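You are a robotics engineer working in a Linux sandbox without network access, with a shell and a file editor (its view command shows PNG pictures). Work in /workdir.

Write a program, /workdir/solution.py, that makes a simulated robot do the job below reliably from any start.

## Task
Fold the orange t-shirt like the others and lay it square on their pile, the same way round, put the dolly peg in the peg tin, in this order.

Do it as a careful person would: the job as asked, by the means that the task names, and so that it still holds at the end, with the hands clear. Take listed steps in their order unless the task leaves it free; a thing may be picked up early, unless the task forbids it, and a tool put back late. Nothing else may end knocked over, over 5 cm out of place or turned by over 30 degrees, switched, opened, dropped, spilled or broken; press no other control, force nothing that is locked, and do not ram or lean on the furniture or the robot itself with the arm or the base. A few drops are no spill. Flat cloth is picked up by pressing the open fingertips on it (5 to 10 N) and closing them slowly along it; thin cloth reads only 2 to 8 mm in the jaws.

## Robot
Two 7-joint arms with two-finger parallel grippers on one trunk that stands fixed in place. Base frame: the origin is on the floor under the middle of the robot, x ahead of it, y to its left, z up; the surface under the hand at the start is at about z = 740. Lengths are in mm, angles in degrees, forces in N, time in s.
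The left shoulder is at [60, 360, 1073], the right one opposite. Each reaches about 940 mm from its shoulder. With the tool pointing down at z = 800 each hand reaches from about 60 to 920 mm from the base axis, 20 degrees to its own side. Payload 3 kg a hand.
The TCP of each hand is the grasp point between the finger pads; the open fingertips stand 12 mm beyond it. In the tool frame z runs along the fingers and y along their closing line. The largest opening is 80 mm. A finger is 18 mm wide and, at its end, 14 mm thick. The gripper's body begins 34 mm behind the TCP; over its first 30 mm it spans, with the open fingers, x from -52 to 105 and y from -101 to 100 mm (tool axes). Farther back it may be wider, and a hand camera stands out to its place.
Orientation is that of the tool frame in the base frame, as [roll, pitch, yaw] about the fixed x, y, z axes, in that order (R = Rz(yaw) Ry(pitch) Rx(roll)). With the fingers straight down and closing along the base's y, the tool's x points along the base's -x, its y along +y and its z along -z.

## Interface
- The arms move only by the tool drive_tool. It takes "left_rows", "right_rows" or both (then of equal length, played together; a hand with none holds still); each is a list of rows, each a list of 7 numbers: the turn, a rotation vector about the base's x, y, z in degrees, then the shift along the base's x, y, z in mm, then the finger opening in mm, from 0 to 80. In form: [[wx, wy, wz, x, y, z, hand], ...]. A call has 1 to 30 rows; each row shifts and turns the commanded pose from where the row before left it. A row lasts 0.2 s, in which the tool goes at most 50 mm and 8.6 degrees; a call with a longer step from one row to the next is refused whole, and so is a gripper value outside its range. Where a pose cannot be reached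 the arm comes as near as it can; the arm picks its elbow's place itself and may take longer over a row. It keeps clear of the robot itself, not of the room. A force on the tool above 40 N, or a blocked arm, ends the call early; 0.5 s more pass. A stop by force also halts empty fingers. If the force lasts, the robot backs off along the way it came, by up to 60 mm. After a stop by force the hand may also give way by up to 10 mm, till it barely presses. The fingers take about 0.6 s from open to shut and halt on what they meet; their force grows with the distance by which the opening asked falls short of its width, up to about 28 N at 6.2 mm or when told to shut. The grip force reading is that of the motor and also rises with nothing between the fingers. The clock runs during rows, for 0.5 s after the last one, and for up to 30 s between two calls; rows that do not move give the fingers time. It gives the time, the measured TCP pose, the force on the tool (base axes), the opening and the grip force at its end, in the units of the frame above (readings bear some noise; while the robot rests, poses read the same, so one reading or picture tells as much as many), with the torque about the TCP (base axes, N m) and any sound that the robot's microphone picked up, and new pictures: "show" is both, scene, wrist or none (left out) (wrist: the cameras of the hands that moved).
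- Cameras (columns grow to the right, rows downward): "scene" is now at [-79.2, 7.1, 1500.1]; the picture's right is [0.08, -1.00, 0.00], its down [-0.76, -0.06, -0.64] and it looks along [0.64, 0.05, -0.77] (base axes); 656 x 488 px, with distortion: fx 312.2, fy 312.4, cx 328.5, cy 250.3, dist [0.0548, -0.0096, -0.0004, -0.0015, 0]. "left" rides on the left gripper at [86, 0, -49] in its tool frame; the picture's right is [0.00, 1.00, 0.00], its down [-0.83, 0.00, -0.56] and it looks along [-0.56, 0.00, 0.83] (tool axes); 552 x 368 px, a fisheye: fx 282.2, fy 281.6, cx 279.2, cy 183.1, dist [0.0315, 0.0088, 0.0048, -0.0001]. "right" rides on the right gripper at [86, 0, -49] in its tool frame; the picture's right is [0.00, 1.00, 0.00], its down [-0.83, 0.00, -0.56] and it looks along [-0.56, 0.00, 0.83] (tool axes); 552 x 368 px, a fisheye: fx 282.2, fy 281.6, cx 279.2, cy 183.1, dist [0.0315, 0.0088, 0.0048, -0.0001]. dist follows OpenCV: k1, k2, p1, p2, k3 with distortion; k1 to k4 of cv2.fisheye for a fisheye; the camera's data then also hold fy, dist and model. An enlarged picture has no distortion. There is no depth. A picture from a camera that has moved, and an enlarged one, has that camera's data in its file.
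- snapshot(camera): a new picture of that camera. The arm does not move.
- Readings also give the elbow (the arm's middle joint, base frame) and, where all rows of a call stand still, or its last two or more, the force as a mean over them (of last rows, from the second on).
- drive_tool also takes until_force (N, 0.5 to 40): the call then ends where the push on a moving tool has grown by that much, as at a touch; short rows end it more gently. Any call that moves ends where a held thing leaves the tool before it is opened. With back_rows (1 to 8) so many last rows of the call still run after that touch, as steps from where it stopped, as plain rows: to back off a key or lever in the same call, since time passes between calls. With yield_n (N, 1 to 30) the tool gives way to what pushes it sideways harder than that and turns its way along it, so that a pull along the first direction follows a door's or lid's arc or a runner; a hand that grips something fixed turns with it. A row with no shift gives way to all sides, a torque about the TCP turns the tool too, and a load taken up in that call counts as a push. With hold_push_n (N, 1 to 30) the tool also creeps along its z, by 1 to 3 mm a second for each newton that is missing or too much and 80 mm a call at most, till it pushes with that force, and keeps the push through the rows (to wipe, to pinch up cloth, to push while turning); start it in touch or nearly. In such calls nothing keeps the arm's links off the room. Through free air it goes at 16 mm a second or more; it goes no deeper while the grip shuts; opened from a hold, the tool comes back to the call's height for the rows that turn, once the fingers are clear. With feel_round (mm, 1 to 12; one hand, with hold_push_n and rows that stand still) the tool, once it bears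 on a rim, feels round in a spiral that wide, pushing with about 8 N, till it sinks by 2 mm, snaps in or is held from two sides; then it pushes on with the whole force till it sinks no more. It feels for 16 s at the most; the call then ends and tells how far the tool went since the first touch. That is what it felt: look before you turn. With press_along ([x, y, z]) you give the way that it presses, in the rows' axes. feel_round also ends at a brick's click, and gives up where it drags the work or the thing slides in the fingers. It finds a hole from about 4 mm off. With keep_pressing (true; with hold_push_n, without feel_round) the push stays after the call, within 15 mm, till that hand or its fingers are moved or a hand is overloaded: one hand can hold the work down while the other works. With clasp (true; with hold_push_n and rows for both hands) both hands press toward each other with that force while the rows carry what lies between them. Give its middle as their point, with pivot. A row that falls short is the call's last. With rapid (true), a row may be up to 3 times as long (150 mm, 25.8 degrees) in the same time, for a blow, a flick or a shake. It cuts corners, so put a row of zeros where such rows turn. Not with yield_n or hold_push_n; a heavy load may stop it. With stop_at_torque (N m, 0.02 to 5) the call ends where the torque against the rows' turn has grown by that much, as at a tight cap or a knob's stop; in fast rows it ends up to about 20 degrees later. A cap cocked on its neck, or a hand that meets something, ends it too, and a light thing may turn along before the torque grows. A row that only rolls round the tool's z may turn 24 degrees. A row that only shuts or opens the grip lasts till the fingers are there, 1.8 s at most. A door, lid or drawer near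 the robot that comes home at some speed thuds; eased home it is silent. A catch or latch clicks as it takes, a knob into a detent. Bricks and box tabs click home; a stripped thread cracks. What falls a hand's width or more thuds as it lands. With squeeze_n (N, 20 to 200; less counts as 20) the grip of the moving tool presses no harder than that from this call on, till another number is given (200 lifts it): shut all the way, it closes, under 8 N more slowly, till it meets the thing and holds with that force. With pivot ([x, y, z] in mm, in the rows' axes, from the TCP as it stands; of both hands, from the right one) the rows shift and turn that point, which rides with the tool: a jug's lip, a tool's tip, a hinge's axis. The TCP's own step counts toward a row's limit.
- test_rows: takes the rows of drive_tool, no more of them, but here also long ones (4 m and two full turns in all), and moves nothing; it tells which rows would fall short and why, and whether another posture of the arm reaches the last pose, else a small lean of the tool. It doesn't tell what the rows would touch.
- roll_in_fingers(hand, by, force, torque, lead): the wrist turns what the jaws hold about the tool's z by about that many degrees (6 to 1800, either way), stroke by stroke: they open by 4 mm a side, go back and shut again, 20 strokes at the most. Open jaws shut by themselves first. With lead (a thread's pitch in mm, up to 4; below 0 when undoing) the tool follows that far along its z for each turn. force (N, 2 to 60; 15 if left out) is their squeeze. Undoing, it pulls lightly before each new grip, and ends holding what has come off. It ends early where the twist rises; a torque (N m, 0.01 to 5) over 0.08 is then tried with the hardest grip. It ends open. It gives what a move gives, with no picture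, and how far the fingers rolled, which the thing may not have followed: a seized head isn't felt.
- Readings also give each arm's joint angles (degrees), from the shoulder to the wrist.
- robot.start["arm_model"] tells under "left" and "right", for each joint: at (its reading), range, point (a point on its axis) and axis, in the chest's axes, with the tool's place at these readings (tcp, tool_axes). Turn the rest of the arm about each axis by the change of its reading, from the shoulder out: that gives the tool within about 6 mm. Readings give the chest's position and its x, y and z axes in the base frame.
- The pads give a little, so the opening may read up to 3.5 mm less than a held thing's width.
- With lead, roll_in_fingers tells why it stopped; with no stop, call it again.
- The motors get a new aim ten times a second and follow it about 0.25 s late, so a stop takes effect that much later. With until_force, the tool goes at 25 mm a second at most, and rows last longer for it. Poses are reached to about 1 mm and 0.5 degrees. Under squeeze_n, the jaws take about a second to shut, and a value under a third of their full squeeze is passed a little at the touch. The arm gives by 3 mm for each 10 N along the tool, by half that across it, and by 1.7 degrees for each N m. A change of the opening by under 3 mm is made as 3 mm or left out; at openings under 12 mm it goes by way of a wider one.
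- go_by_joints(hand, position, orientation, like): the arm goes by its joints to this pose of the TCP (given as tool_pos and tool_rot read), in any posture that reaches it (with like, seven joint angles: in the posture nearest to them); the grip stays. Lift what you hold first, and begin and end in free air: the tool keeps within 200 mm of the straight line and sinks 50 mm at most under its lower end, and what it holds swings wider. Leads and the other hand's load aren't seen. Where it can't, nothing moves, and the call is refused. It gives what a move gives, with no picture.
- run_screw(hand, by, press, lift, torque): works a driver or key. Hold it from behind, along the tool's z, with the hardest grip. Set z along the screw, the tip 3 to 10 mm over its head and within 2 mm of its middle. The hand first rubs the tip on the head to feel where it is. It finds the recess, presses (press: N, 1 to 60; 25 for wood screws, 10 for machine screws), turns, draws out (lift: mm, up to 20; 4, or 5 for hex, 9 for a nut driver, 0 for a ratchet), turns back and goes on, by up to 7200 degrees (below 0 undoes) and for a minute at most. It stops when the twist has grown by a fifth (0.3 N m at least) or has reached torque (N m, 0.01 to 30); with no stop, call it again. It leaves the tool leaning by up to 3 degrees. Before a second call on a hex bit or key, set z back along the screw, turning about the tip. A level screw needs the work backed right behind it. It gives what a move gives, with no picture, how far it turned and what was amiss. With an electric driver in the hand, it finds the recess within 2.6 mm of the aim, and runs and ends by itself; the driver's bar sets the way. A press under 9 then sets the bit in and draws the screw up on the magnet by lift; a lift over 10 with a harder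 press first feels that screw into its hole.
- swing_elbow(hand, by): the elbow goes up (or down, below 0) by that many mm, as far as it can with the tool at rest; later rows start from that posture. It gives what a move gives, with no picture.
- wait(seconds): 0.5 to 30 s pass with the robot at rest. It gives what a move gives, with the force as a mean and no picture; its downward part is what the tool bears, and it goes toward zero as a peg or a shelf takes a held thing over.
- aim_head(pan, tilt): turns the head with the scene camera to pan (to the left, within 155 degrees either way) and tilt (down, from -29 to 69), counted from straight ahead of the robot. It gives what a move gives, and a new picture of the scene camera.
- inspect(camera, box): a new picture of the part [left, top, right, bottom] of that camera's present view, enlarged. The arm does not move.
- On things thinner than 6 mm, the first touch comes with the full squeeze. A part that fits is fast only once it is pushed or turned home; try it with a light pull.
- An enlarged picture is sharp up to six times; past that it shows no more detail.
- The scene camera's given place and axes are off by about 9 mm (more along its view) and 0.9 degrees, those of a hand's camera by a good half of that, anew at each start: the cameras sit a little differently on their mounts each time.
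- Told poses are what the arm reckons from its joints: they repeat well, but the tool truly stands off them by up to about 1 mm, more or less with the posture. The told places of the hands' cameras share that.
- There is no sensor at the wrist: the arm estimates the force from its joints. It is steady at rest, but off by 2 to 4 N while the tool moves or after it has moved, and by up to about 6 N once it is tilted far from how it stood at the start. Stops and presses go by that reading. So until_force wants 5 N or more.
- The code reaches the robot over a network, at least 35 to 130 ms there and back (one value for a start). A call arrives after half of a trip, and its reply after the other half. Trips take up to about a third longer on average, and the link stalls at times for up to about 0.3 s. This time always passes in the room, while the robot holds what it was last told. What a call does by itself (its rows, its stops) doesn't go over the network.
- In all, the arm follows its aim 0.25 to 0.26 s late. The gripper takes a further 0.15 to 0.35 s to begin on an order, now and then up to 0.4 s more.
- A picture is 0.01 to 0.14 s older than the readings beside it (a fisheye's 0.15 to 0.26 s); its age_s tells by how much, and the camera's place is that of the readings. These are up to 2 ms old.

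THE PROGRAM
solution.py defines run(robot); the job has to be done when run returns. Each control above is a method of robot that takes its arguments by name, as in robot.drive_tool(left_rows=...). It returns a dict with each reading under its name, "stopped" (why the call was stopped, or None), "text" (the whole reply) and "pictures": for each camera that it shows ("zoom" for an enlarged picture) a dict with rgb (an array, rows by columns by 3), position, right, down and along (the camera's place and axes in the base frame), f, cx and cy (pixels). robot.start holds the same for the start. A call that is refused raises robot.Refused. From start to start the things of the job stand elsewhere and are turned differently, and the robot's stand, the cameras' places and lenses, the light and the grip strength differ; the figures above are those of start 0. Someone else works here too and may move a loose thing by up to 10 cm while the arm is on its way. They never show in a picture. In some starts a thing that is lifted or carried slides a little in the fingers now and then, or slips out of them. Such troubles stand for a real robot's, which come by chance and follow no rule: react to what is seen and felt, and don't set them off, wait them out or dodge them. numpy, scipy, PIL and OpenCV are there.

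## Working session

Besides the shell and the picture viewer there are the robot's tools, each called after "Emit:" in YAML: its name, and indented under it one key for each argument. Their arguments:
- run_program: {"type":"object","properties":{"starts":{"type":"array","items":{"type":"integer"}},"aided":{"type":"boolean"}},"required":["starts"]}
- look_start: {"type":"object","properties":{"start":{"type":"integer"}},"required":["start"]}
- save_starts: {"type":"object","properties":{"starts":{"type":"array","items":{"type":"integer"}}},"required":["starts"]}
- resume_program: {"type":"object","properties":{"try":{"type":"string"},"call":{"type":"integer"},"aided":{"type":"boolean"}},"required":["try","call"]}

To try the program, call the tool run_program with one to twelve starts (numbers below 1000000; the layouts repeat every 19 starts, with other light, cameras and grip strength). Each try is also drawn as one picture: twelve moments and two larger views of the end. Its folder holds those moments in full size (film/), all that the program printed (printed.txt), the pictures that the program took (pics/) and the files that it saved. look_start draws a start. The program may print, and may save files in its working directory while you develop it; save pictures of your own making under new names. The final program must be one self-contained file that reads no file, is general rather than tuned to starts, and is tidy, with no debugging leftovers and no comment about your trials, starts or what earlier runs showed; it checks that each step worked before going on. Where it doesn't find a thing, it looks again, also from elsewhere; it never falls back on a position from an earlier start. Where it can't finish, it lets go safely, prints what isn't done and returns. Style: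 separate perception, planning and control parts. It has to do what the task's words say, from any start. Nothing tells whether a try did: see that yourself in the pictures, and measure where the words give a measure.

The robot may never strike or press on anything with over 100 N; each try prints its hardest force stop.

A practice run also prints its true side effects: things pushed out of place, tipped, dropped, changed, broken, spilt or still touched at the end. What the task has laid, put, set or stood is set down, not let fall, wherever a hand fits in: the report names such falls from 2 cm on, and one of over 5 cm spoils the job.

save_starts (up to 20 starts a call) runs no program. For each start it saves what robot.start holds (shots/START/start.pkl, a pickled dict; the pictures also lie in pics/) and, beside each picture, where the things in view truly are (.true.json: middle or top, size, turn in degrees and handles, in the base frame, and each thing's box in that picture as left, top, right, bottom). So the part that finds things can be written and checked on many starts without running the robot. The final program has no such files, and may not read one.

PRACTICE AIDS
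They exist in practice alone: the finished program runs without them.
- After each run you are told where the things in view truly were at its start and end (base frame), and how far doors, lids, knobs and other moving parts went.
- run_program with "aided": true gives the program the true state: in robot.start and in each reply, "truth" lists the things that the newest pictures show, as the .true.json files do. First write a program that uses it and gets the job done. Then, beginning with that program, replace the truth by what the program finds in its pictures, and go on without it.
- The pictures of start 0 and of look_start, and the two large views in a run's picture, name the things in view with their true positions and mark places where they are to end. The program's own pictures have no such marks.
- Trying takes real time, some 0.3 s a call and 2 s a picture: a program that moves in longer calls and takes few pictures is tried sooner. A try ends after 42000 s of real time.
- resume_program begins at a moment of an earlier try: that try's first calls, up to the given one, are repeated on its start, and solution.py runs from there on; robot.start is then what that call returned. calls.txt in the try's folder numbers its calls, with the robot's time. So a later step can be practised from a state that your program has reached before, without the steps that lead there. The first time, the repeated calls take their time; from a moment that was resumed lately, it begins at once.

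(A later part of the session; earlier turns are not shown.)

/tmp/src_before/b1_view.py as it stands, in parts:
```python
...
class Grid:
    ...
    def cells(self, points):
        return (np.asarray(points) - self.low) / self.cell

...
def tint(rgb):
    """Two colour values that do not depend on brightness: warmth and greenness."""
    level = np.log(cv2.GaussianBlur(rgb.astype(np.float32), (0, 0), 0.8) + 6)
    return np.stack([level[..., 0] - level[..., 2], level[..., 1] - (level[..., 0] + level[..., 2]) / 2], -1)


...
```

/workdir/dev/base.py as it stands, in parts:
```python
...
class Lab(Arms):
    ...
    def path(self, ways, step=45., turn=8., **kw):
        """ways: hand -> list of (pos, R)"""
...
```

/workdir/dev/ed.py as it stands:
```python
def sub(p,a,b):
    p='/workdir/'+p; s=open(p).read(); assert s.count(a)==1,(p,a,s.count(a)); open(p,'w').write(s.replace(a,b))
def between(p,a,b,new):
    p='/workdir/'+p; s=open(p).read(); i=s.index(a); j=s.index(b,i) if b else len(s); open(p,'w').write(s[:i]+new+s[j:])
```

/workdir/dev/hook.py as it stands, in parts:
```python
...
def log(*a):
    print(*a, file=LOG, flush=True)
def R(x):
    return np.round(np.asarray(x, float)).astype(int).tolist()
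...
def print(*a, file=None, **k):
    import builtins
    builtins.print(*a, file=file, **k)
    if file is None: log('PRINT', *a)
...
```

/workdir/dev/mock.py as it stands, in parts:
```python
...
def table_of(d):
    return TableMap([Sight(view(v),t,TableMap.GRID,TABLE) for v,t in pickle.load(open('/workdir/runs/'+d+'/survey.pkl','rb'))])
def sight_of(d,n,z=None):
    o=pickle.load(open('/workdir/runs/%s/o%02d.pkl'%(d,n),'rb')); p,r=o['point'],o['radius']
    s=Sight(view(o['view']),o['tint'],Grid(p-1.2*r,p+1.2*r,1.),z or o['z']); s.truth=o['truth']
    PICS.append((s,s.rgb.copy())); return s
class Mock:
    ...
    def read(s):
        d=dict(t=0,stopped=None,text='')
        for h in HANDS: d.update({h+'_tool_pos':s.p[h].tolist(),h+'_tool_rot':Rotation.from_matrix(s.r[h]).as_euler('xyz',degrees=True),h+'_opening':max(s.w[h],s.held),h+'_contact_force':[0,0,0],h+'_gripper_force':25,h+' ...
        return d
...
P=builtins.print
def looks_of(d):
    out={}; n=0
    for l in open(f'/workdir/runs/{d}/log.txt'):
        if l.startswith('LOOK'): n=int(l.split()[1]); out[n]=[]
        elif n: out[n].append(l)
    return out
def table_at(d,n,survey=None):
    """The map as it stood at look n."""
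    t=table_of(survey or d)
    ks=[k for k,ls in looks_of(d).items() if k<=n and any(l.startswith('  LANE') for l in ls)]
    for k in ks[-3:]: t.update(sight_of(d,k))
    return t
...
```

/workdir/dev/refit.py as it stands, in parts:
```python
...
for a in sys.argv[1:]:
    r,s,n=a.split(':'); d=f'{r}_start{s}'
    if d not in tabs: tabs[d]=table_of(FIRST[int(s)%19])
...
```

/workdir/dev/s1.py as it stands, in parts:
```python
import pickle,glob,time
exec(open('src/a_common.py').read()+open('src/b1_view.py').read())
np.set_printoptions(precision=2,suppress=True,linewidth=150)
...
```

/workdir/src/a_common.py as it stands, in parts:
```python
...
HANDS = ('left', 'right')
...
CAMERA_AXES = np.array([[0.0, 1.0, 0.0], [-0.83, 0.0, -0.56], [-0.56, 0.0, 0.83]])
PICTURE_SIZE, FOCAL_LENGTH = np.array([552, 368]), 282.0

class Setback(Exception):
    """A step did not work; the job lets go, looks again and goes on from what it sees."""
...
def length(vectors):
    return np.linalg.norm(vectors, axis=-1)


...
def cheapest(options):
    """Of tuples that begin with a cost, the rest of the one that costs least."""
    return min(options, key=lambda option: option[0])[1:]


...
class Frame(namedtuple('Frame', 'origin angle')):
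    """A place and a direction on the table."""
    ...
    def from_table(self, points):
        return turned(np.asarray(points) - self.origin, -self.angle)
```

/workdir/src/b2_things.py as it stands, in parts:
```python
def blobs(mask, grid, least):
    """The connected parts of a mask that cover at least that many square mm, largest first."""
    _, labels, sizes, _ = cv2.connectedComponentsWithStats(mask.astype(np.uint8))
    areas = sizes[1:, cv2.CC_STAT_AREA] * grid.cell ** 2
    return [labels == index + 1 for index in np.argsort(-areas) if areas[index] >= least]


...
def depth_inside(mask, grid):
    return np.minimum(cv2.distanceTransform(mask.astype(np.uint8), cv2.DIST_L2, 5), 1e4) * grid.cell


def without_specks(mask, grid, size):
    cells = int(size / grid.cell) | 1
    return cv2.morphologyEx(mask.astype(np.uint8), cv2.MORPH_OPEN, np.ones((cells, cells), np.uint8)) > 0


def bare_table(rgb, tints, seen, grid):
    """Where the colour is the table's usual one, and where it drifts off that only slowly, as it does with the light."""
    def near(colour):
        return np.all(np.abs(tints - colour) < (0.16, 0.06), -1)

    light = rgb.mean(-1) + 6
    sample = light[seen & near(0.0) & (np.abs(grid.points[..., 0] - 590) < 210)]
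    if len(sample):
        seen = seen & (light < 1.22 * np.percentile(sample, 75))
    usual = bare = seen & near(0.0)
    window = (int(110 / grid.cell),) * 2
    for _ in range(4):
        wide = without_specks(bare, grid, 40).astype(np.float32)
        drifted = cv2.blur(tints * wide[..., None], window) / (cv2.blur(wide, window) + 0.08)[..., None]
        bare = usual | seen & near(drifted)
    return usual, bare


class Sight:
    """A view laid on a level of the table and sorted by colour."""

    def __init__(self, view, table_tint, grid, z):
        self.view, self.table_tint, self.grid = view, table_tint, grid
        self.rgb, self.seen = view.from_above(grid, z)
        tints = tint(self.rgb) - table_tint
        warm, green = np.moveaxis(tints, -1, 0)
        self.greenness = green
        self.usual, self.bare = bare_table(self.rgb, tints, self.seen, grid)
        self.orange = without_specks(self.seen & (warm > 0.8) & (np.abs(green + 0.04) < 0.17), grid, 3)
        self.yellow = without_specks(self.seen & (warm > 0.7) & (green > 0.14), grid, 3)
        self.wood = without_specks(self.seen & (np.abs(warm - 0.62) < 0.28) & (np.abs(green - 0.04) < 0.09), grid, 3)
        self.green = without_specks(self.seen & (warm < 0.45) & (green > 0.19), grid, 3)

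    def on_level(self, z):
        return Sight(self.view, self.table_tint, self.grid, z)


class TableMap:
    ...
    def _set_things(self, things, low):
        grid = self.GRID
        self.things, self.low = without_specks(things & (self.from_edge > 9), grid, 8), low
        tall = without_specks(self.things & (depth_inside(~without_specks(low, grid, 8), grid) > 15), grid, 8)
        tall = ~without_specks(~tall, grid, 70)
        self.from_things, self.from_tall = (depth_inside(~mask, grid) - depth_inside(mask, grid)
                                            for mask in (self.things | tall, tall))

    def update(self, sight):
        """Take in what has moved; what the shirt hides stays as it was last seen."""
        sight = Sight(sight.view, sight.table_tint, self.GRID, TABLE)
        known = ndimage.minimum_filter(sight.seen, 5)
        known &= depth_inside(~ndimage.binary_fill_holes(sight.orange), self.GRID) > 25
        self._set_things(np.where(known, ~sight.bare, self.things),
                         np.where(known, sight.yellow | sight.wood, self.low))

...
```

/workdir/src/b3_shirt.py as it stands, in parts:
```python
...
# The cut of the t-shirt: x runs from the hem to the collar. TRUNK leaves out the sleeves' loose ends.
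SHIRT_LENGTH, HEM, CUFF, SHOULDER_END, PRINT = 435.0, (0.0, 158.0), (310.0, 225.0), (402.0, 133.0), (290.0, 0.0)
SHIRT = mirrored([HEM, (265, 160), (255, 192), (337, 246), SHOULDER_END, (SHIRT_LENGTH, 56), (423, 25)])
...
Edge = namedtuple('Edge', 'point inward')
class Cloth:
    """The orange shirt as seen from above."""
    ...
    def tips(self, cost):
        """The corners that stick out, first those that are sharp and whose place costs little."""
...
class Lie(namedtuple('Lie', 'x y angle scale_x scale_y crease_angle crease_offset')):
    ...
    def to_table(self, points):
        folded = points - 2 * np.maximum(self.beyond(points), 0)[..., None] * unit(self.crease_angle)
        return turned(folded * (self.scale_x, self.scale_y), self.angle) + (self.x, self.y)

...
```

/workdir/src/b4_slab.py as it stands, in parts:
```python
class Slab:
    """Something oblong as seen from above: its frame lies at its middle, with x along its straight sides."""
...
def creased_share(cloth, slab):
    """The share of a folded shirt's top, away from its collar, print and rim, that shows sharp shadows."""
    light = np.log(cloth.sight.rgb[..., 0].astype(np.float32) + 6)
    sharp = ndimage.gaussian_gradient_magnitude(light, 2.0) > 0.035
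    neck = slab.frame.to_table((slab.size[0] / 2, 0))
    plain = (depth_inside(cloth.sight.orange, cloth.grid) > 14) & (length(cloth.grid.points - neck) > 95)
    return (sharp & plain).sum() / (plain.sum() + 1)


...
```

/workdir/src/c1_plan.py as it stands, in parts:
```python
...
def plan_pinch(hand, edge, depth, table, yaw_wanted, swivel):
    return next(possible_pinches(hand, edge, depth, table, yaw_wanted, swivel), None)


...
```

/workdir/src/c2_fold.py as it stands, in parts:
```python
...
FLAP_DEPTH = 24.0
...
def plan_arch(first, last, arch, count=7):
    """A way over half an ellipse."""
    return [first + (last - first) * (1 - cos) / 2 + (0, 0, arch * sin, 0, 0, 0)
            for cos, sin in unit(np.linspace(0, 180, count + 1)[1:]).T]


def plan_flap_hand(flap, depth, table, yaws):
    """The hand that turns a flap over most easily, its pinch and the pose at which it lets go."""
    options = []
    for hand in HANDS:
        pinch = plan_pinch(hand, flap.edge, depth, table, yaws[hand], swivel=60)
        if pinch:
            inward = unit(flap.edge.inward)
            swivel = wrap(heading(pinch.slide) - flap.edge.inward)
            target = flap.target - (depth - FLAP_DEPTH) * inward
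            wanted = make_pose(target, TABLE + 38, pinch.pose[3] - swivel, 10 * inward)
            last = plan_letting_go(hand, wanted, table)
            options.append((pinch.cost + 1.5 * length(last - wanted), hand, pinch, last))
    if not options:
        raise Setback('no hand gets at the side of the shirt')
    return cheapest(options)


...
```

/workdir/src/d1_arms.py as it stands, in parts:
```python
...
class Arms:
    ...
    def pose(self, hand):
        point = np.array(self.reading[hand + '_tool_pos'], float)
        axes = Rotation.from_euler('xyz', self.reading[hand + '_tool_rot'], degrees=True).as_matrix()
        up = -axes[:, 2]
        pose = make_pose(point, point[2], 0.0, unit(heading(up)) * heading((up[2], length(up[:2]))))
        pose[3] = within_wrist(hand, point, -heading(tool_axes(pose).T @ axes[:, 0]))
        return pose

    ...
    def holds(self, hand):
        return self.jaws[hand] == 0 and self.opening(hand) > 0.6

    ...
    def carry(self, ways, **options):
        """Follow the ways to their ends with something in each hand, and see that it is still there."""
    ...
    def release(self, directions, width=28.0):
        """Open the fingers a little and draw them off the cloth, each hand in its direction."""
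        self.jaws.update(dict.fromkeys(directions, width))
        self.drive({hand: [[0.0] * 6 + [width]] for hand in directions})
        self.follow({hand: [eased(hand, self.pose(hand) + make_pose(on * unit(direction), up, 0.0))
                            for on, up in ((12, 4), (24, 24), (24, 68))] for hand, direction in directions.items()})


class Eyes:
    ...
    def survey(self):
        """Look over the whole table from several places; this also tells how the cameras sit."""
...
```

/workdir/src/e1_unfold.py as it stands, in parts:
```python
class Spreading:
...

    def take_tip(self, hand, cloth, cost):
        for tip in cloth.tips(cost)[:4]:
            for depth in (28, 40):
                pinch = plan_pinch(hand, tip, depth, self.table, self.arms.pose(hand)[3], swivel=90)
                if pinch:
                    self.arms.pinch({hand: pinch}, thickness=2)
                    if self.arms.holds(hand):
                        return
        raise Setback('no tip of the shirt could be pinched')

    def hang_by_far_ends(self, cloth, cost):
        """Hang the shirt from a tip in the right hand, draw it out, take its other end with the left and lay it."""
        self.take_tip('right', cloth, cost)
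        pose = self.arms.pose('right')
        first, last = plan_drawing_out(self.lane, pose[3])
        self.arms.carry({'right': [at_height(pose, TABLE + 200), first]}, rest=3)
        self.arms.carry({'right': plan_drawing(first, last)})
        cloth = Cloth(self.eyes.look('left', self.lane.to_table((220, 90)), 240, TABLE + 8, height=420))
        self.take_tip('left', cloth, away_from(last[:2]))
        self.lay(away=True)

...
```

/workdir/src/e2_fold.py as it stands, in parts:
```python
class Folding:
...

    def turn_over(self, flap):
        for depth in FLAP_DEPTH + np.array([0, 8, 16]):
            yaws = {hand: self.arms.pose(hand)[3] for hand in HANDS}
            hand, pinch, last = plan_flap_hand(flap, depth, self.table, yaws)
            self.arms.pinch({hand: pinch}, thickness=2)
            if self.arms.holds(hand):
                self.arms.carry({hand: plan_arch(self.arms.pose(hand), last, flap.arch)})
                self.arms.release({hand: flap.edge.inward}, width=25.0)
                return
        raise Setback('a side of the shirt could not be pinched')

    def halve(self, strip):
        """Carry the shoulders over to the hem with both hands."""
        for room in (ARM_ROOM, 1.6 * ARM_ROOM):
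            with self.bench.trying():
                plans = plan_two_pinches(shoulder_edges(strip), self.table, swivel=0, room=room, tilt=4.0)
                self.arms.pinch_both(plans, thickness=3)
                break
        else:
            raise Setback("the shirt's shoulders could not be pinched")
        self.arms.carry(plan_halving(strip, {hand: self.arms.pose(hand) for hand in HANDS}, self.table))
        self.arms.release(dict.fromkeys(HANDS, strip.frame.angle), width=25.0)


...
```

View /workdir/pics/a.png

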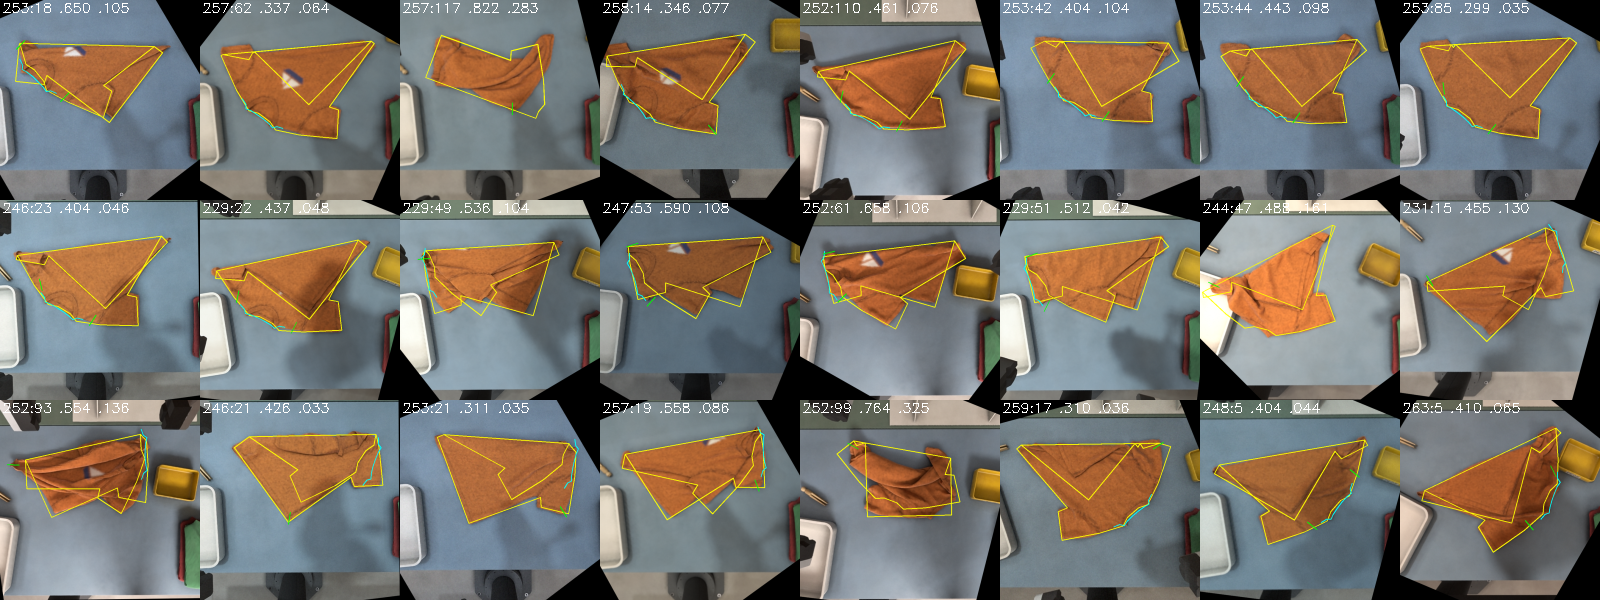

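```bash
cd /workdir && cat > /tmp/r.py <<'EOF'
exec(open('/workdir/dev/mock.py').read())
b=[]
for d,n,p in (('037_start253',3,(762,-47)),('037_start253',14,(588,-42)),('037_start253',18,(814,80)),('037_start257',16,(834,-104))):
    s=sight_of(d,n); im=s.rgb.copy(); c=np.round(s.grid.cells(p)).astype(int); cv2.circle(im,tuple(map(int,c)),22,(0,255,0),2)
    P((tint(s.rgb)-s.table_tint)[c[1],c[0]].round(3).tolist(), s.rgb[c[1],c[0]])
    b.append(cv2.resize(im.transpose(1,0,2)[::-1,::-1,::-1],(300,300),interpolation=cv2.INTER_AREA))
cv2.imwrite('/workdir/pics/a.png',np.hstack(b))
s=sight_of('037_start252',6); P([int(s.grid.read(s.rgb.mean(-1),np.array([(x,-100.)]))[0]) for x in range(270,400,20)], [int(s.grid.read(s.rgb.mean(-1),np.array([(300,y)]))[0]) for y in range(-400,200,30)])
s=sight_of('034_start244',17); P([int(s.grid.read(s.rgb.mean(-1),np.array([(450,y)]))[0]) for y in range(-300,100,20)])
EOF
python /tmp/r.py
```

```text
[0.33000001311302185, -0.024000000208616257] [220 212 212]
[0.6499999761581421, -0.12800000607967377] [149 108 100]
[0.5789999961853027, -0.07699999958276749] [158 125 114]
[0.37299999594688416, -0.029999999329447746] [185 164 144]
[169, 167, 166, 160, 154, 143, 112] [135, 115, 93, 97, 116, 131, 141, 156, 163, 166, 167, 163, 160, 159, 152, 140, 110, 120, 32, 23]
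[102, 127, 172, 173, 171, 178, 177, 171, 173, 174, 172, 163, 147, 81, 250, 250, 251, 253, 254, 253]
```

View /workdir/pics/a.png

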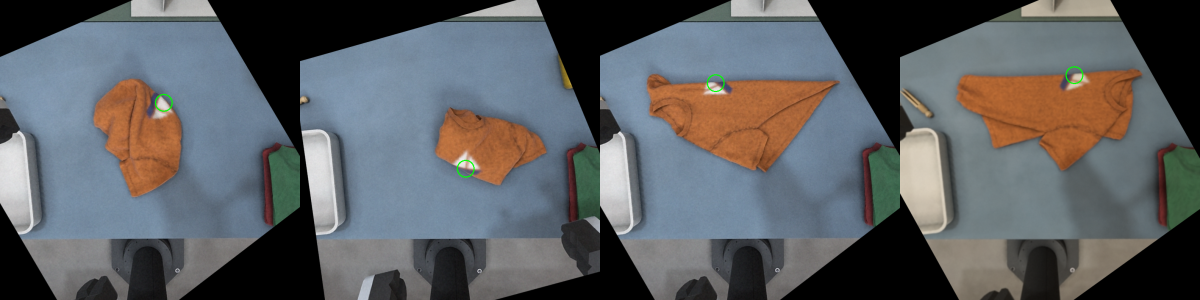

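```bash
cd /workdir && cat > /tmp/e.py <<'EOF'
exec(open('/workdir/dev/ed.py').read())
between('src/b2_things.py','def bare_table','class Sight','''def bare_table(rgb, tints, seen, grid):
    """Where the colour is the table's usual one, and where it drifts off that only slowly, as with the light."""
    def near(colour):
        return seen & np.all(np.abs(tints - colour) < (0.16, 0.06), -1)

    light = rgb.max(-1).astype(np.float32)
    usual = bare = near(0.0) & (light < OVEREXPOSED)
    window = (int(110 / grid.cell),) * 2
    for _ in range(4):
        wide = without_specks(bare, grid, 40).astype(np.float32)
        share = cv2.blur(wide, window)
        brightest = np.maximum(1.15 * cv2.blur(light * wide, window) / (share + 0.01), OVEREXPOSED)
        drifted = cv2.blur(tints * wide[..., None], window) / (share + 0.08)[..., None]
        bare = usual | near(drifted) & (light < brightest)
    return usual, bare


''')
sub('src/a_common.py','PICTURE_SIZE, FOCAL_LENGTH = np.array([552, 368]), 282.0','PICTURE_SIZE, FOCAL_LENGTH, OVEREXPOSED = np.array([552, 368]), 282.0, 240.0')
sub('src/b2_things.py','''        known &= depth_inside(~ndimage.binary_fill_holes(sight.orange), self.GRID) > 25
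''','''        known &= depth_inside(without_specks(~sight.orange, self.GRID, 110), self.GRID) > 25
''')
sub('src/b2_things.py','''        self.things, self.low = without_specks(things & (self.from_edge > 9), grid, 8), low
''','''        parts = blobs(without_specks(things & (self.from_edge > 9), grid, 8), grid, 500)
        self.things, self.low = things & np.any(parts, 0), low
''')
sub('src/b3_shirt.py','(290.0, 0.0)','(315.0, 0.0)')
between('src/e1_unfold.py','    def take_tip','    def hang_by_far_ends','''    def take_tip(self, hand, cloth, cost):
        pinches = (plan_pinch(hand, tip, depth, self.table, self.arms.pose(hand)[3], swivel=90)
                   for tip in cloth.tips(cost) for depth in (28, 40))
        for pinch in itertools.islice(filter(None, pinches), 6):
            self.arms.pinch({hand: pinch}, thickness=2)
            if self.arms.holds(hand):
                return
        raise Setback('no tip of the shirt could be pinched')

''')
between('src/e2_fold.py','    def turn_over','    def halve','''    def turn_over(self, flap):
        yaws = {hand: self.arms.pose(hand)[3] for hand in HANDS}
        plans = (plan_flap_hand(flap, FLAP_DEPTH + deeper, self.table, yaws) for deeper in (0, 8, 16, 26, 38))
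        for hand, pinch, last in itertools.islice(filter(None, plans), 3):
            self.arms.pinch({hand: pinch}, thickness=2)
            if self.arms.holds(hand):
                self.arms.carry({hand: plan_arch(self.arms.pose(hand), last, flap.arch)})
                self.arms.release({hand: flap.edge.inward}, width=25.0)
                return
        raise Setback('a side of the shirt could not be pinched')

''')
sub('src/c2_fold.py','''    if not options:
        raise Setback('no hand gets at the side of the shirt')
    return cheapest(options)
''','''    return cheapest(options) if options else None
''')
sub('src/c2_fold.py','its pinch and the pose at which it lets go."""','its pinch and the pose at which it lets go; or None."""')
EOF
python /tmp/e.py
cat >> dev/mock.py <<'EOF'
FIRST={int(d[-3:])%19:os.path.basename(d) for d in sorted(glob.glob('/workdir/runs/03[0147]_*')+glob.glob('/workdir/runs/029_*')) if os.path.exists(d+'/survey.pkl') and open(d+'/log.txt').read().count('MOUNTS')==1}
EOF
cat > /tmp/r.py <<'EOF'
exec(open('/workdir/dev/mock.py').read())
# all updates of all long runs: report what appears that the survey did not show
for d in sorted(glob.glob('/workdir/runs/03[47]_*')):
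    d=os.path.basename(d); own=open(f'/workdir/runs/{d}/log.txt').read().count('MOUNTS')==1
    t=table_of(d if own else FIRST[int(d[-3:])%19]); base=t.from_things.copy(); old=t.things.copy(); out=[]; lost=0
    ks=[k for k,ls in looks_of(d).items() if any(l.startswith('  LANE') for l in ls)][:22]
    for k in ks:
        t.update(sight_of(d,k)); PICS.clear()
        new=[(R(t.GRID.points[b].mean(0)),int(b.sum()*9)) for b in blobs(t.things&(base>30),t.GRID,100)]
        if new: out.append((k,new))
        lost=max(lost,int(((base<-20)&(t.from_things>0)).sum()*9))
    P(d[-3:],own,'lost',lost,len(out),str(out[:1])[:150])
d='037_start255'; t=table_at(d,7); fr=Frame(np.array([330,-34.]),4.0); e=Edge(fr.to_table((132,200)),fr.angle-90)
P([(dp,p and R(p.pose)) for dp in (24,32,40,50,62) for p in [plan_pinch('left',e,dp,t,0,60)]])
EOF
time python /tmp/r.py
```

```text
228 True lost 0 3 [(48, [([526, 222], 414)])]
229 True lost 0 1 [(41, [([364, 89], 126)])]
230 True lost 0 0 []
231 True lost 0 0 []
232 True lost 0 0 []
235 True lost 0 0 []
243 True lost 0 0 []
244 False lost 1377 21 [(5, [([614, 154], 180)])]
245 True lost 0 0 []
246 True lost 810 2 [(6, [([472, 221], 261)])]
247 True lost 0 15 [(3, [([483, 240], 117)])]
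248 True lost 0 1 [(6, [([385, 95], 180)])]
252 False lost 0 22 [(3, [([358, 91], 540)])]
253 False lost 1593 22 [(3, [([455, 288], 342)])]
255 True lost 540 7 [(3, [([485, 209], 189)])]
256 True lost 0 0 []
257 False lost 1296 15 [(3, [([464, 224], 207)])]
258 False lost 0 0 []
259 True lost 432 9 [(3, [([304, 335], 612)])]
261 True lost 675 0 []
263 True lost 18 0 []
264 True lost 0 0 []
[(24, None), (32, [467, 154, 752, -56, 16, -22]), (40, [467, 146, 752, -56, 11, -14]), (50, [468, 136, 752, -56, 11, -14]), (62, [469, 124, 752, -56, 8, -9])]
real	2m33.508s
user	2m30.006s
sys	0m5.600s
```

```bash
cd /workdir && cat dev/half.py; python dev/half.py 037; for n in 10 29; do grep -A14 "^LOOK $n " runs/037_start263/log.txt | grep -v "COLLAR" | cut -c1-190 | head -11; done; grep -A9 "^LOOK 10 " runs/037_start257/log.txt | cut -c1-190 | tail -5;  grep -A12 "^LOOK 37 " runs/037_start247/log.txt | cut -c1-170 | tail -9
```

```text
exec(open('/workdir/dev/mock.py').read())
import builtins,re
P=builtins.print
def T(d,n):
    t=[t for t in pickle.load(open(f'{d}/o{n:02d}.pkl','rb'))['truth'] if 'orange' in t['name']][0]; return np.array(t['own_corners']+[t['neck']])[:,:2]
def H(l): return np.array([list(map(int,x)) for x in re.findall(r'[lr]\[(-?\d+), (-?\d+), (-?\d+)',l)],float)
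P('pinch y l,r | neck y | widths | release y l,r z | neck x-hem x, y | hem shift x,y | result')
for d in sorted(sum((glob.glob(f'/workdir/runs/{r}_*') for r in sys.argv[1:]),[])):
    L=open(d+'/log.txt').read().split('\n')
    for i,l in enumerate(L):
        if l.startswith('LOOK'): n=int(l.split()[1])
        if l=='STRIP':
            m=re.search(r'\[(-?\d+), (-?\d+)\] (\S+) \[(\d+), (\d+)\] (\S+)',L[i-1]); F=Frame(np.array([float(m[1]),float(m[2])]),float(m[3]))
            seg=L[i:i+30]; seg=seg[:next(k for k,x in enumerate(seg+['PRINT']) if x.startswith('PRINT') or x.startswith('  FOLD'))+1]
            if not seg[-1].startswith('  FOLD'): continue
            pp={}
            for x in seg:
                if 'pinch.pinch ' in x:
                    for h,a,b,w in re.findall(r'([lr])\[(-?\d+), (-?\d+).*? w(\S+)',x): pp[h]=(F.from_table((float(a),float(b)))[1],w)
            rel=H([x for x in seg if 'halve.carry' in x][-1]); a,b=F.from_table(T(d,n)),F.from_table(T(d,n+1))
            f=re.search(r'\[(\d+), (\d+)\] full 0(\S+)\d bulge (\d+)',seg[-1])
            P('%s:%d'%(d[23:],n),m[4],m[5],m[6][1:4],R([pp['l'][0],pp['r'][0]]),R(a[4,1]),pp['l'][1],pp['r'][1],R(F.from_table(rel[:,:2])[:,1]),R(rel[:,2].max()-740),'neck',R([b[4,0]-b[:2,0].mean(),b[4,1]]),'hem',R((b-a)[:2].mean(0)),*f.groups())
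pinch y l,r | neck y | widths | release y l,r z | neck x-hem x, y | hem shift x,y | result
247:10 432 181 .90 [64, -70] 0 6.8 3.1 [63, -70] 37 neck [47, -6] hem [-48, 12] 226 207 .86 7
247:26 440 176 .88 [54, -64] -9 4.2 3.6 [57, -60] 36 neck [61, -3] hem [-59, 7] 236 189 .85 6
247:69 436 185 .87 [62, -67] -4 3.6 3.9 [70, -62] 36 neck [65, 7] hem [-50, -7] 237 217 .81 22
247:83 441 180 .89 [56, -68] -16 3.1 2.6 [58, -67] 36 neck [36, -12] hem [-51, 7] 224 184 .87 7
248:10 435 167 .90 [61, -60] -4 5.0 3.6 [54, -67] 36 neck [56, -8] hem [-57, -4] 234 182 .90 4
253:10 442 164 .87 [52, -61] 1 2.1 6.9 [57, -57] 73 neck [38, 7] hem [-43, -6] 237 181 .79 14
255:23 435 165 .91 [59, -61] -3 3.1 5.7 [62, -61] 35 neck [48, 4] hem [-47, 9] 230 180 .87 10
256:10 430 158 .90 [52, -55] -5 2.0 3.2 [50, -58] 35 neck [30, -10] hem [-53, 13] 230 186 .81 9
256:36 445 163 .90 [53, -60] 3 2.4 4.0 [56, -57] 36 neck [15, 5] hem [-42, -15] 212 181 .90 5
257:56 443 186 .88 [58, -61] 8 2.4 7.6 [60, -59] 42 neck [18, 9] hem [-44, 23] 222 193 .88 6
257:134 447 197 .81 [54, -50] 35 6.5 2.7 [39, -63] 45 neck [46, 21] hem [-48, -13] 238 206 .77 16
258:10 438 186 .88 [60, -54] 10 1.8 3.8 [62, -53] 38 neck [54, 8] hem [-53, -4] 231 194 .87 5
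259:10 436 169 .89 [54, -42] 22 2.1 4.1 [48, -50] 38 neck [48, 20] hem [-49, -13] 228 180 .87 5
259:36 436 169 .90 [57, -63] -1 2.9 4.1 [63, -59] 38 neck [42, 9] hem [-46, -5] 222 176 .89 4
261:10 440 186 .90 [68, -61] -6 3.4 3.1 [60, -70] 35 neck [49, -12] hem [-55, 11] 229 199 .88 6
263:10 441 188 .84 [67, -73] 11 4.1 5.2 [81, -61] 35 neck [54, 26] hem [-58, 10] 234 215 .81 12
263:29 438 192 .86 [57, -75] 5 5.9 3.3 [60, -73] 34 neck [59, 12] hem [-46, 0] 228 250 .79 32
263:42 439 178 .88 [59, -42] -1 6.7 5.2 [54, -49] 38 neck [45, -5] hem [-53, 8] 232 186 .84 9
264:10 437 167 .89 [45, -48] -8 2.6 7.6 [46, -48] 38 neck [27, -6] hem [-43, 2] 218 173 .91 3
LOOK 10 call 115 [[728, -173, 746], [748, -203, 751], [499, -366, 773], [476, -287, 762]] [358, -342, 742] 0.49 781.0
  SIDES [355, -339] 22.1 [[78, 80, 82, 84, 88], [108, 98, 82, 84, 82]] None
  SLAB [554, -269] 23.4 [441, 188] 0.842
STRIP
t=247/1117 pinch.pinch.travel l[351, -280, 806, -66, -10, 12] f[0, 0, -1] w40.3 g0 r[406, -414, 805, 114, 2, -15] f[0, 0, 0] w40.0 g0 
t=249/1128 pinch_both.pinch.pinch l[351, -280, 760, -66, -10, 12] f[2, -2, 1] w40.3 g0 r[405, -414, 760, 113, 2, -15] f[1, 1, 2] w40.0 g0 
t=252/1164 pinch_both.pinch.pinch l[366, -277, 757, -67, -10, 13] f[-1, -2, 8] w4.1 g29 r[420, -406, 757, 113, 2, -15] f[-3, 0, 8] w5.2 g5 
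t=253/1175 pinch_both.pinch.pinch l[366, -277, 757, -67, -10, 13] f[-1, -2, 8] w4.1 g29 r[420, -407, 757, 113, 2, -15] f[-2, 0, 6] w5.2 g5 
t=258/1225 put_shirt_on_pile.halve.carry l[666, -132, 773, -67, -4, 8] f[1, -2, 1] w3.7 g30 r[723, -262, 775, 113, 4, -9] f[1, 2, 1] w2.6 g29 
t=259/1240 put_shirt_on_pile.halve.release l[667, -132, 773, -67, -3, 8] f[2, -1, 0] w24.8 g0 r[723, -262, 776, 113, 4, -8] f[1, 0, -1] w24.8 g0 
t=260/1254 put_shirt_on_pile.halve.release l[689, -123, 842, -67, -3, 8] f[1, -2, 0] w24.8 g0 r[745, -252, 844, 113, 4, -8] f[0, 1, 1] w24.8 g0 
LOOK 29 call 340 [[674, -131, 746], [711, -172, 749], [511, -400, 753], [424, -290, 755]] [377, -384, 742] 0.51 791.0
  SIDES [376, -389] 39.4 [[80, 91, 96, 97, 85], [98, 96, 91, 93, 91]] None
  SLAB [538, -255] 40.0 [438, 192] 0.867
STRIP
  REFUSED go_by_joints it found no way there; nothing moved
t=806/3954 travel.swing.swing l[254, -210, 1032, -50, -10, 6] f[1, -1, -1] w40.3 g0 
  SHORT left [4, 64, 2, 0, 0, -1] [-32, -55, 89, 114, 55, 66, -12] gap 128 ["left hand out of reach, approached as far as the arm can: row 20 (row 20: the arm would meet the robot's body; sh
  SWING left t=806 [250, -274, 1030, -50, -11, 7] [4, 64, 2, 0, 0, -1] [-32, -55, 89, 114, 55, 66, -12] [-108, -72, 89, 9, 55, 17, -38]
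t=811/3956 pinch.pinch.travel l[294, -264, 946, -50, -10, 6] f[0, -1, -2] w40.3 g0 r[432, -474, 930, 130, 8, -16] f[-1, 1, 0] w39.6 g0 
  SHORT left [-55, 73, 140, 0, 0, 0] [-92, -25, 162, 108, 0, 39, 22] gap 92 ['left hand out of reach, approached as far as the arm can: row 3 (row 3: the arm would meet the other arm; short 
  SHORT right [0, -31, 126, 0, 0, 0] [-2, -7, -20, 147, 12, 54, -160] gap 92 ['left hand out of reach, approached as far as the arm can: row 3 (row 3: the arm would meet the other arm; short
t=265/1198 pinch.pinch.travel l[440, 3, 805, -85, -4, 6] f[0, -1, 1] w40.5 g0 r[446, -112, 805, 95, -2, -18] f[0, 0, -1] w39.7 g0 
t=268/1207 pinch_both.pinch.pinch l[440, 1, 762, -84, -5, 6] f[-1, 0, 1] w40.5 g0 r[445, -112, 761, 96, -2, -18] f[-1, -1, -1] w39.7 g0 
t=270/1227 pinch_both.pinch.pinch l[446, 1, 757, -84, -5, 6] f[0, 0, 5] w7.0 g4 r[450, -110, 756, 95, -2, -18] f[1, -2, 2] w8.1 g2 stopped in row 9 (right hand): the force on the tool passed
PRINT Setback: stopped in row 9 (right hand): the force on the tool passed its limit at 56 N (the readings are from after the stop); the commanded pose is now the measured one
t=272/1244 trying.let_go.release l[446, 2, 756, -84, -5, 5] f[2, 0, 4] w49.1 g0 r[451, -110, 757, 95, -2, -18] f[3, 1, 5] w49.4 g0 
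STRIP
t=940/4361 pinch.pinch.travel l[355, 42, 805, -92, -4, 12] f[1, 1, 1] w40.0 g0 r[342, -73, 805, 88, -4, -9] f[-1, -1, 0] w40.0 g0 
t=941/4362 pinch_both.pinch.pinch l[355, 43, 803, -92, -4, 12] f[2, 2, 0] w40.0 g0 r[342, -73, 803, 88, -4, -9] f[0, 0, -1] w40.0 g0 stopped in row 2 (left hand): the arm
t=944/4363 pinch_both.pinch.pinch l[368, 46, 792, -91, -3, 12] f[0, 0, 0] w0.0 g28 r[355, -74, 790, 88, -4, -9] f[-1, -2, -1] w0.0 g28 stopped in row 11 (right hand): the
PRINT Setback: stopped in row 11 (right hand): the arm was blocked (forearm on the other arm); the commanded pose is now the measured one
t=945/4364 pinch.travel.rise l[368, 66, 830, -91, -3, 12] f[1, 1, -1] w40.0 g0 r[351, -94, 829, 88, -4, -9] f[0, -2, 0] w40.0 g0 
t=947/4365 pinch.pinch.travel l[356, 46, 828, -91, -3, 17] f[1, 0, 0] w40.0 g0 r[344, -75, 830, 89, -5, -17] f[-1, -2, -1] w40.0 g0 stopped in row 3 (right hand): the arm
PRINT Setback: stopped in row 3 (right hand): the arm was blocked; the commanded pose is now the measured one
PRINT Setback: the shirt's shoulders could not be pinched
```

```bash
cd /workdir && cat > dev/raw.py <<'EOF'
exec(open('/workdir/dev/mock.py').read())
w,cols=int(sys.argv[1]),int(sys.argv[2]); ims=[]
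for a in sys.argv[3:]:
    r,s,n=a.split(':'); c=Cloth(sight_of(f'{r}_start{s}',int(n))); PICS.clear()
    im=cv2.getRectSubPix(c.sight.rgb,(300,300),tuple(c.grid.cells(c.middle)))
    im=cv2.resize(im.transpose(1,0,2)[::-1,::-1,::-1],(w,w),interpolation=cv2.INTER_AREA).copy()
    m=re.findall(r'creased 0(\S+)',''.join(looks_of(f'{r}_start{s}')[int(n)]))
    cv2.putText(im,a[4:]+' '+''.join(m[:1]),(2,12),0,.45,(255,255,255),1); ims.append(im)
while len(ims)%cols: ims.append(ims[0]*0)
cv2.imwrite('/workdir/pics/a.png',np.vstack([np.hstack(ims[i:i+cols]) for i in range(0,len(ims),cols)]))
EOF
python dev/raw.py 220 7 037:247:87 037:248:15 037:255:27 037:256:40 037:259:40 037:261:14 037:263:46 037:264:14 037:247:13 037:247:29 037:257:13 037:257:59 037:258:11 037:256:11
```

```text
(no output)
```

View /workdir/pics/a.png

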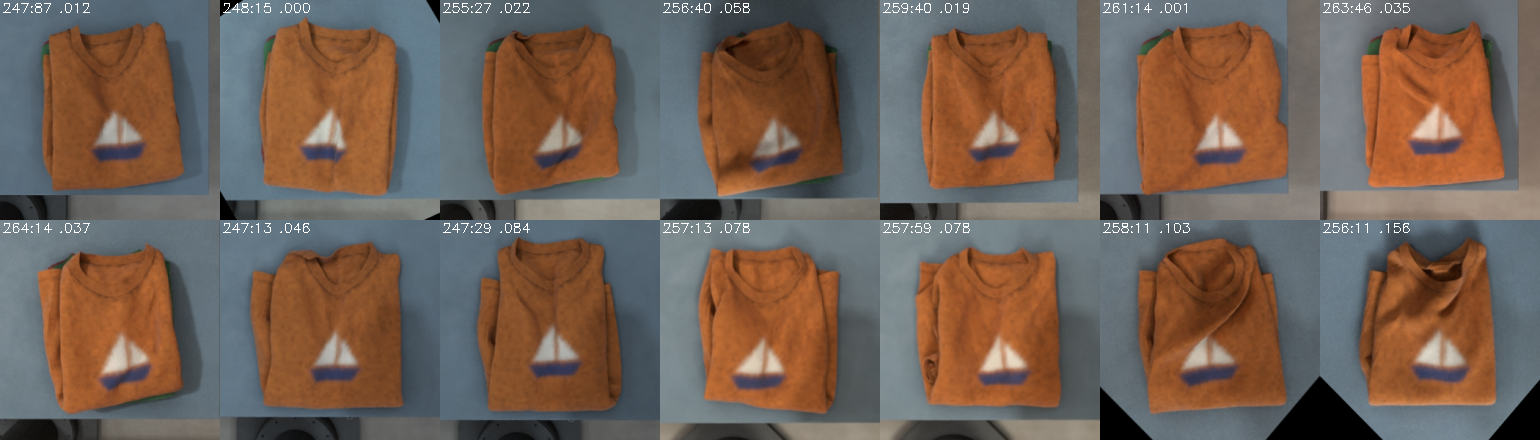

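```bash
cd /workdir && cat > /tmp/e.py <<'EOF'
exec(open('/workdir/dev/ed.py').read())
sub('src/b4_slab.py','''    plain = (depth_inside(cloth.sight.orange, cloth.grid) > 14) & (length(cloth.grid.points - neck) > 95)
''','''    plain = (depth_inside(cloth.sight.orange, cloth.grid) > 12) & (depth_inside(cloth.mask, cloth.grid) > 32)
    plain &= length(cloth.grid.points - neck) > 90
''')
EOF
python /tmp/e.py; cat > /tmp/r.py <<'EOF'
exec(open('/workdir/dev/mock.py').read())
def T(d,n):
    t=[t for t in pickle.load(open(f'/workdir/runs/{d}/o{n:02d}.pkl','rb'))['truth'] if 'orange' in t['name']][0]; return np.array(t['own_corners']+[t['neck']]),t['top_z']
rows=[]
for d in sorted(glob.glob('/workdir/runs/03[147]_*')):
    d=os.path.basename(d); L=looks_of(d)
    for n,ls in L.items():
        t=''.join(ls); m=re.findall(r'SIDES \[(-?\d+), (-?\d+)\] (\S+)',t)
        if m: F=Frame(np.array([float(m[-1][0]),float(m[-1][1])]),float(m[-1][2]))
        if m and 'FIT' in t: flat=F.from_table(T(d,n)[0][2:4,:2])
        if 'STRIP' in t and 'FOLD [' in ''.join(L.get(n+1,[])):
            p,top=T(d,n); st=F.from_table(p[2:4,:2]); cr=[]; k=n+1
            while 'FOLD [' in ''.join(L.get(k,[])+L.get(k+1,[])):
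                u=''.join(L[k])
                if 'FOLD [' in u:
                    c=Cloth(sight_of(d,k)); PICS.clear(); s=Slab(c.outline,float(re.search(r'SLAB \[.*?\] (\S+)',u)[1])); cr.append(int(1000*creased_share(c,s)))
                    if k==n+1: first=s
                k+=1
            rows.append((first.size[1],f'{d[9:]}:{n} flatR {R(flat[0]*(1,-1))} L {R(flat[1])} stripR {R(st[0]*(1,-1))} L {R(st[1])} top {top-740:.0f} ang {F.angle:.0f} -> {R(first.size)} {first.fullness:.2f} {cr}'))
for r in sorted(rows): P(r[1].replace(', ',','))
EOF
python /tmp/r.py
```

```text
217:10 flatR [94,233] L [105,178] stripR [96,-93] L [98,37] top 36 ang 2 -> [219,161] 0.90 [60,32,0,70,123,166]
264:10 flatR [100,236] L [141,217] stripR [88,-80] L [139,3] top 48 ang 5 -> [218,173] 0.91 [0,0,0]
245:63 flatR [128,195] L [134,148] stripR [115,-26] L [117,34] top 51 ang -0 -> [224,174] 0.86 [97,47,28,5,12]
259:36 flatR [117,228] L [89,156] stripR [107,-46] L [76,22] top 37 ang 2 -> [222,176] 0.90 [26,12,4]
232:10 flatR [94,241] L [101,237] stripR [78,-60] L [98,-58] top 30 ang 29 -> [221,178] 0.91 [3,11,72,69]
255:23 flatR [117,213] L [137,151] stripR [105,-61] L [128,44] top 52 ang 4 -> [230,180] 0.88 [65,44,4]
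259:10 flatR [98,164] L [115,191] stripR [118,30] L [127,-39] top 39 ang 1 -> [228,180] 0.87 [1]
256:36 flatR [91,223] L [123,239] stripR [84,-34] L [122,-37] top 55 ang 8 -> [212,181] 0.91 [32,40,11]
246:43 flatR [107,193] L [116,149] stripR [111,2] L [82,44] top 47 ang 1 -> [221,181] 0.85 [0,42,16,24]
253:10 flatR [93,229] L [112,163] stripR [99,-56] L [121,28] top 55 ang 3 -> [237,181] 0.80 [86]
248:10 flatR [98,231] L [108,149] stripR [82,-59] L [109,64] top 42 ang 8 -> [234,182] 0.91 [0,0,10,0]
231:22 flatR [109,227] L [103,232] stripR [99,-44] L [91,-56] top 34 ang 25 -> [222,182] 0.93 [0,2,3,42]
235:11 flatR [111,219] L [130,146] stripR [103,-35] L [93,58] top 44 ang 16 -> [225,184] 0.88 [9,22,0,1,9]
247:83 flatR [88,199] L [104,137] stripR [77,1] L [86,67] top 39 ang 4 -> [224,184] 0.88 [0,38,5]
256:10 flatR [101,223] L [98,170] stripR [120,-59] L [101,14] top 42 ang -4 -> [230,186] 0.82 [169]
228:39 flatR [124,184] L [103,156] stripR [137,26] L [90,27] top 42 ang -2 -> [210,186] 0.95 [0,2,8]
263:42 flatR [96,160] L [137,140] stripR [113,20] L [135,40] top 41 ang 22 -> [232,186] 0.85 [13,12,19]
228:70 flatR [119,220] L [132,140] stripR [108,-14] L [93,51] top 52 ang 4 -> [218,187] 0.92 [4,34,2,0]
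244:69 flatR [106,220] L [144,182] stripR [91,-38] L [141,-4] top 46 ang 23 -> [221,188] 0.90 [1,0,0,0,0]
227:10 flatR [107,237] L [138,175] stripR [91,-60] L [122,38] top 45 ang 9 -> [216,188] 0.87 [0,0,0,1,0,0,0]
230:10 flatR [110,176] L [119,141] stripR [99,24] L [109,46] top 45 ang 1 -> [215,189] 0.90 [0,0,2,0,0]
247:26 flatR [105,237] L [124,131] stripR [89,-34] L [95,86] top 49 ang 5 -> [236,189] 0.85 [18,13]
243:27 flatR [125,161] L [124,129] stripR [118,16] L [106,68] top 45 ang 12 -> [206,190] 0.91 [20,63,3,3]
257:10 flatR [132,223] L [117,143] stripR [97,-30] L [127,37] top 59 ang 2 -> [227,192] 0.86 [0,0]
222:10 flatR [100,179] L [122,152] stripR [110,11] L [107,49] top 54 ang 2 -> [212,193] 0.86 [16,52,65,66,73,82]
257:56 flatR [118,225] L [108,132] stripR [102,-29] L [92,70] top 35 ang 12 -> [222,193] 0.89 [0,2]
244:13 flatR [109,167] L [123,93] stripR [119,16] L [116,95] top 37 ang 26 -> [216,194] 0.89 [9,24]
258:10 flatR [82,198] L [112,215] stripR [127,-23] L [125,-27] top 40 ang 1 -> [231,194] 0.87 [75]
228:10 flatR [100,220] L [103,144] stripR [74,-32] L [96,40] top 41 ang 8 -> [226,194] 0.84 [48]
229:77 flatR [93,133] L [130,150] stripR [124,48] L [115,58] top 44 ang 16 -> [220,195] 0.89 [0,4,0]
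226:13 flatR [114,233] L [108,158] stripR [97,-79] L [117,30] top 45 ang 8 -> [218,195] 0.86 [5,14,28,56,123,116]
215:10 flatR [94,168] L [96,173] stripR [129,29] L [74,8] top 41 ang -4 -> [224,196] 0.82 [0,3,6,17]
246:10 flatR [89,237] L [108,141] stripR [72,-62] L [111,44] top 41 ang 14 -> [218,198] 0.88 [1,3,0]
214:11 flatR [107,221] L [85,164] stripR [98,-28] L [101,81] top 40 ang 19 -> [234,199] 0.83 [0,0,0]
261:10 flatR [102,168] L [142,189] stripR [75,30] L [125,-12] top 50 ang 3 -> [229,199] 0.89 [0,9,0]
223:11 flatR [151,140] L [129,148] stripR [148,14] L [121,14] top 51 ang 7 -> [217,203] 0.87 [34,40,8,6,5,10]
257:134 flatR [109,186] L [108,140] stripR [88,1] L [133,38] top 48 ang 12 -> [238,206] 0.78 [0]
247:10 flatR [139,113] L [93,138] stripR [126,-1] L [80,42] top 46 ang 2 -> [226,207] 0.87 [5,0]
263:10 flatR [96,122] L [120,181] stripR [123,79] L [132,3] top 41 ang 22 -> [234,215] 0.81 [144]
243:10 flatR [94,146] L [127,220] stripR [108,46] L [132,-30] top 53 ang 16 -> [226,215] 0.78 [0]
247:69 flatR [111,232] L [96,239] stripR [103,-33] L [105,-56] top 40 ang 16 -> [237,217] 0.81 [0]
229:35 flatR [79,172] L [159,137] stripR [70,20] L [119,75] top 53 ang 16 -> [220,218] 0.85 [0]
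263:29 flatR [96,103] L [108,144] stripR [97,94] L [100,46] top 51 ang 39 -> [228,250] 0.79 [76]
```

```bash
cd /workdir && cat > dev/lays.py <<'EOF'
import glob,re,sys,ast,numpy as np
rows=[]
for d in sorted(sum((glob.glob(f'/workdir/runs/{r}_*') for r in sys.argv[1:]),[])):
    L=[]
    for l in open(d+'/log.txt'):
        if l.startswith('LOOK'): L.append([l])
        elif L: L[-1].append(l)
    for i,b in enumerate(L[:-1]):
        t=''.join(b); s=re.findall(r'stretch.carry l\[(-?\d+), (-?\d+).*? r\[(-?\d+), (-?\d+)',t)
        if 'pinch_both' not in t or 'lay.release' not in t or not s: continue
        s=np.array(s[-1],float)
        if s[0]+s[2]<1000: continue
        tr=[re.search(r'(\[\[.*\]\]) (\[.*?\])',x[0]) for x in (b,L[i+1])]
        if not all(tr): continue
        p0,p=[np.array(ast.literal_eval(c[1])+[ast.literal_eval(c[2])],float)[:,:2] for c in tr]
        hold={}
        for x in b:
            if 'pinch_both.pinch.pinch' in x:
                for h,a,c,w in re.findall(r'([lr])\[(-?\d+), (-?\d+).*? w(\S+)',x): hold[h]=np.linalg.norm(p0[4]-(int(a),int(c)))
        ax=p[:2].mean(0)-p[4]; ln=np.linalg.norm(ax); ax/=ln; out=(p[2:4]-p[4])@(-ax[1],ax[0])
        rows.append((np.linalg.norm(s[:2]-s[2:]),hold['l'],hold['r'],ln,out.max(),-out.min(),'SIDES' in ''.join(L[i+1])))
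a=np.array(rows)
for lo,hi in ((0,225),(225,242),(242,250),(250,260),(260,275),(275,295),(295,400)):
    b=a[(a[:,0]>=lo)&(a[:,0]<hi)]
    if len(b): print(lo,hi,len(b),np.median(b[:,1:6],0).round(),'flat %.2f'%b[:,6].mean(),'short %.2f'%(b[:,3]<400).mean())
for k,nm in ((1,'left'),(2,'right')):
    print(nm,[(lo,len(b),int(np.median(b)),round((b>190).mean(),2).item()) for lo,hi in ((0,105),(105,118),(118,126),(126,140),(140,250)) for b in [a[(a[:,k]>=lo)&(a[:,k]<hi),k+3]] if len(b)])
EOF
python dev/lays.py 029 030 031 034 037
```

```text
0 225 20 [117.  92. 407. 131. 153.] flat 0.10 short 0.35
225 242 21 [118. 119. 407. 153. 157.] flat 0.29 short 0.14
242 250 27 [118. 121. 413. 147. 171.] flat 0.63 short 0.04
250 260 39 [117. 123. 413. 149. 209.] flat 0.87 short 0.03
260 275 20 [117. 125. 408. 171. 200.] flat 0.55 short 0.25
275 295 6 [145. 121. 409. 177. 221.] flat 0.67 short 0.33
295 400 8 [157. 125. 417. 234. 223.] flat 0.75 short 0.12
left [(0, 6, 135, 0.0), (105, 69, 147, 0.19), (118, 45, 146, 0.16), (126, 6, 167, 0.33), (140, 12, 235, 0.83)]
right [(0, 23, 147, 0.17), (105, 13, 171, 0.38), (118, 85, 193, 0.52), (126, 14, 205, 0.79), (140, 2, 174, 0.0)]
```

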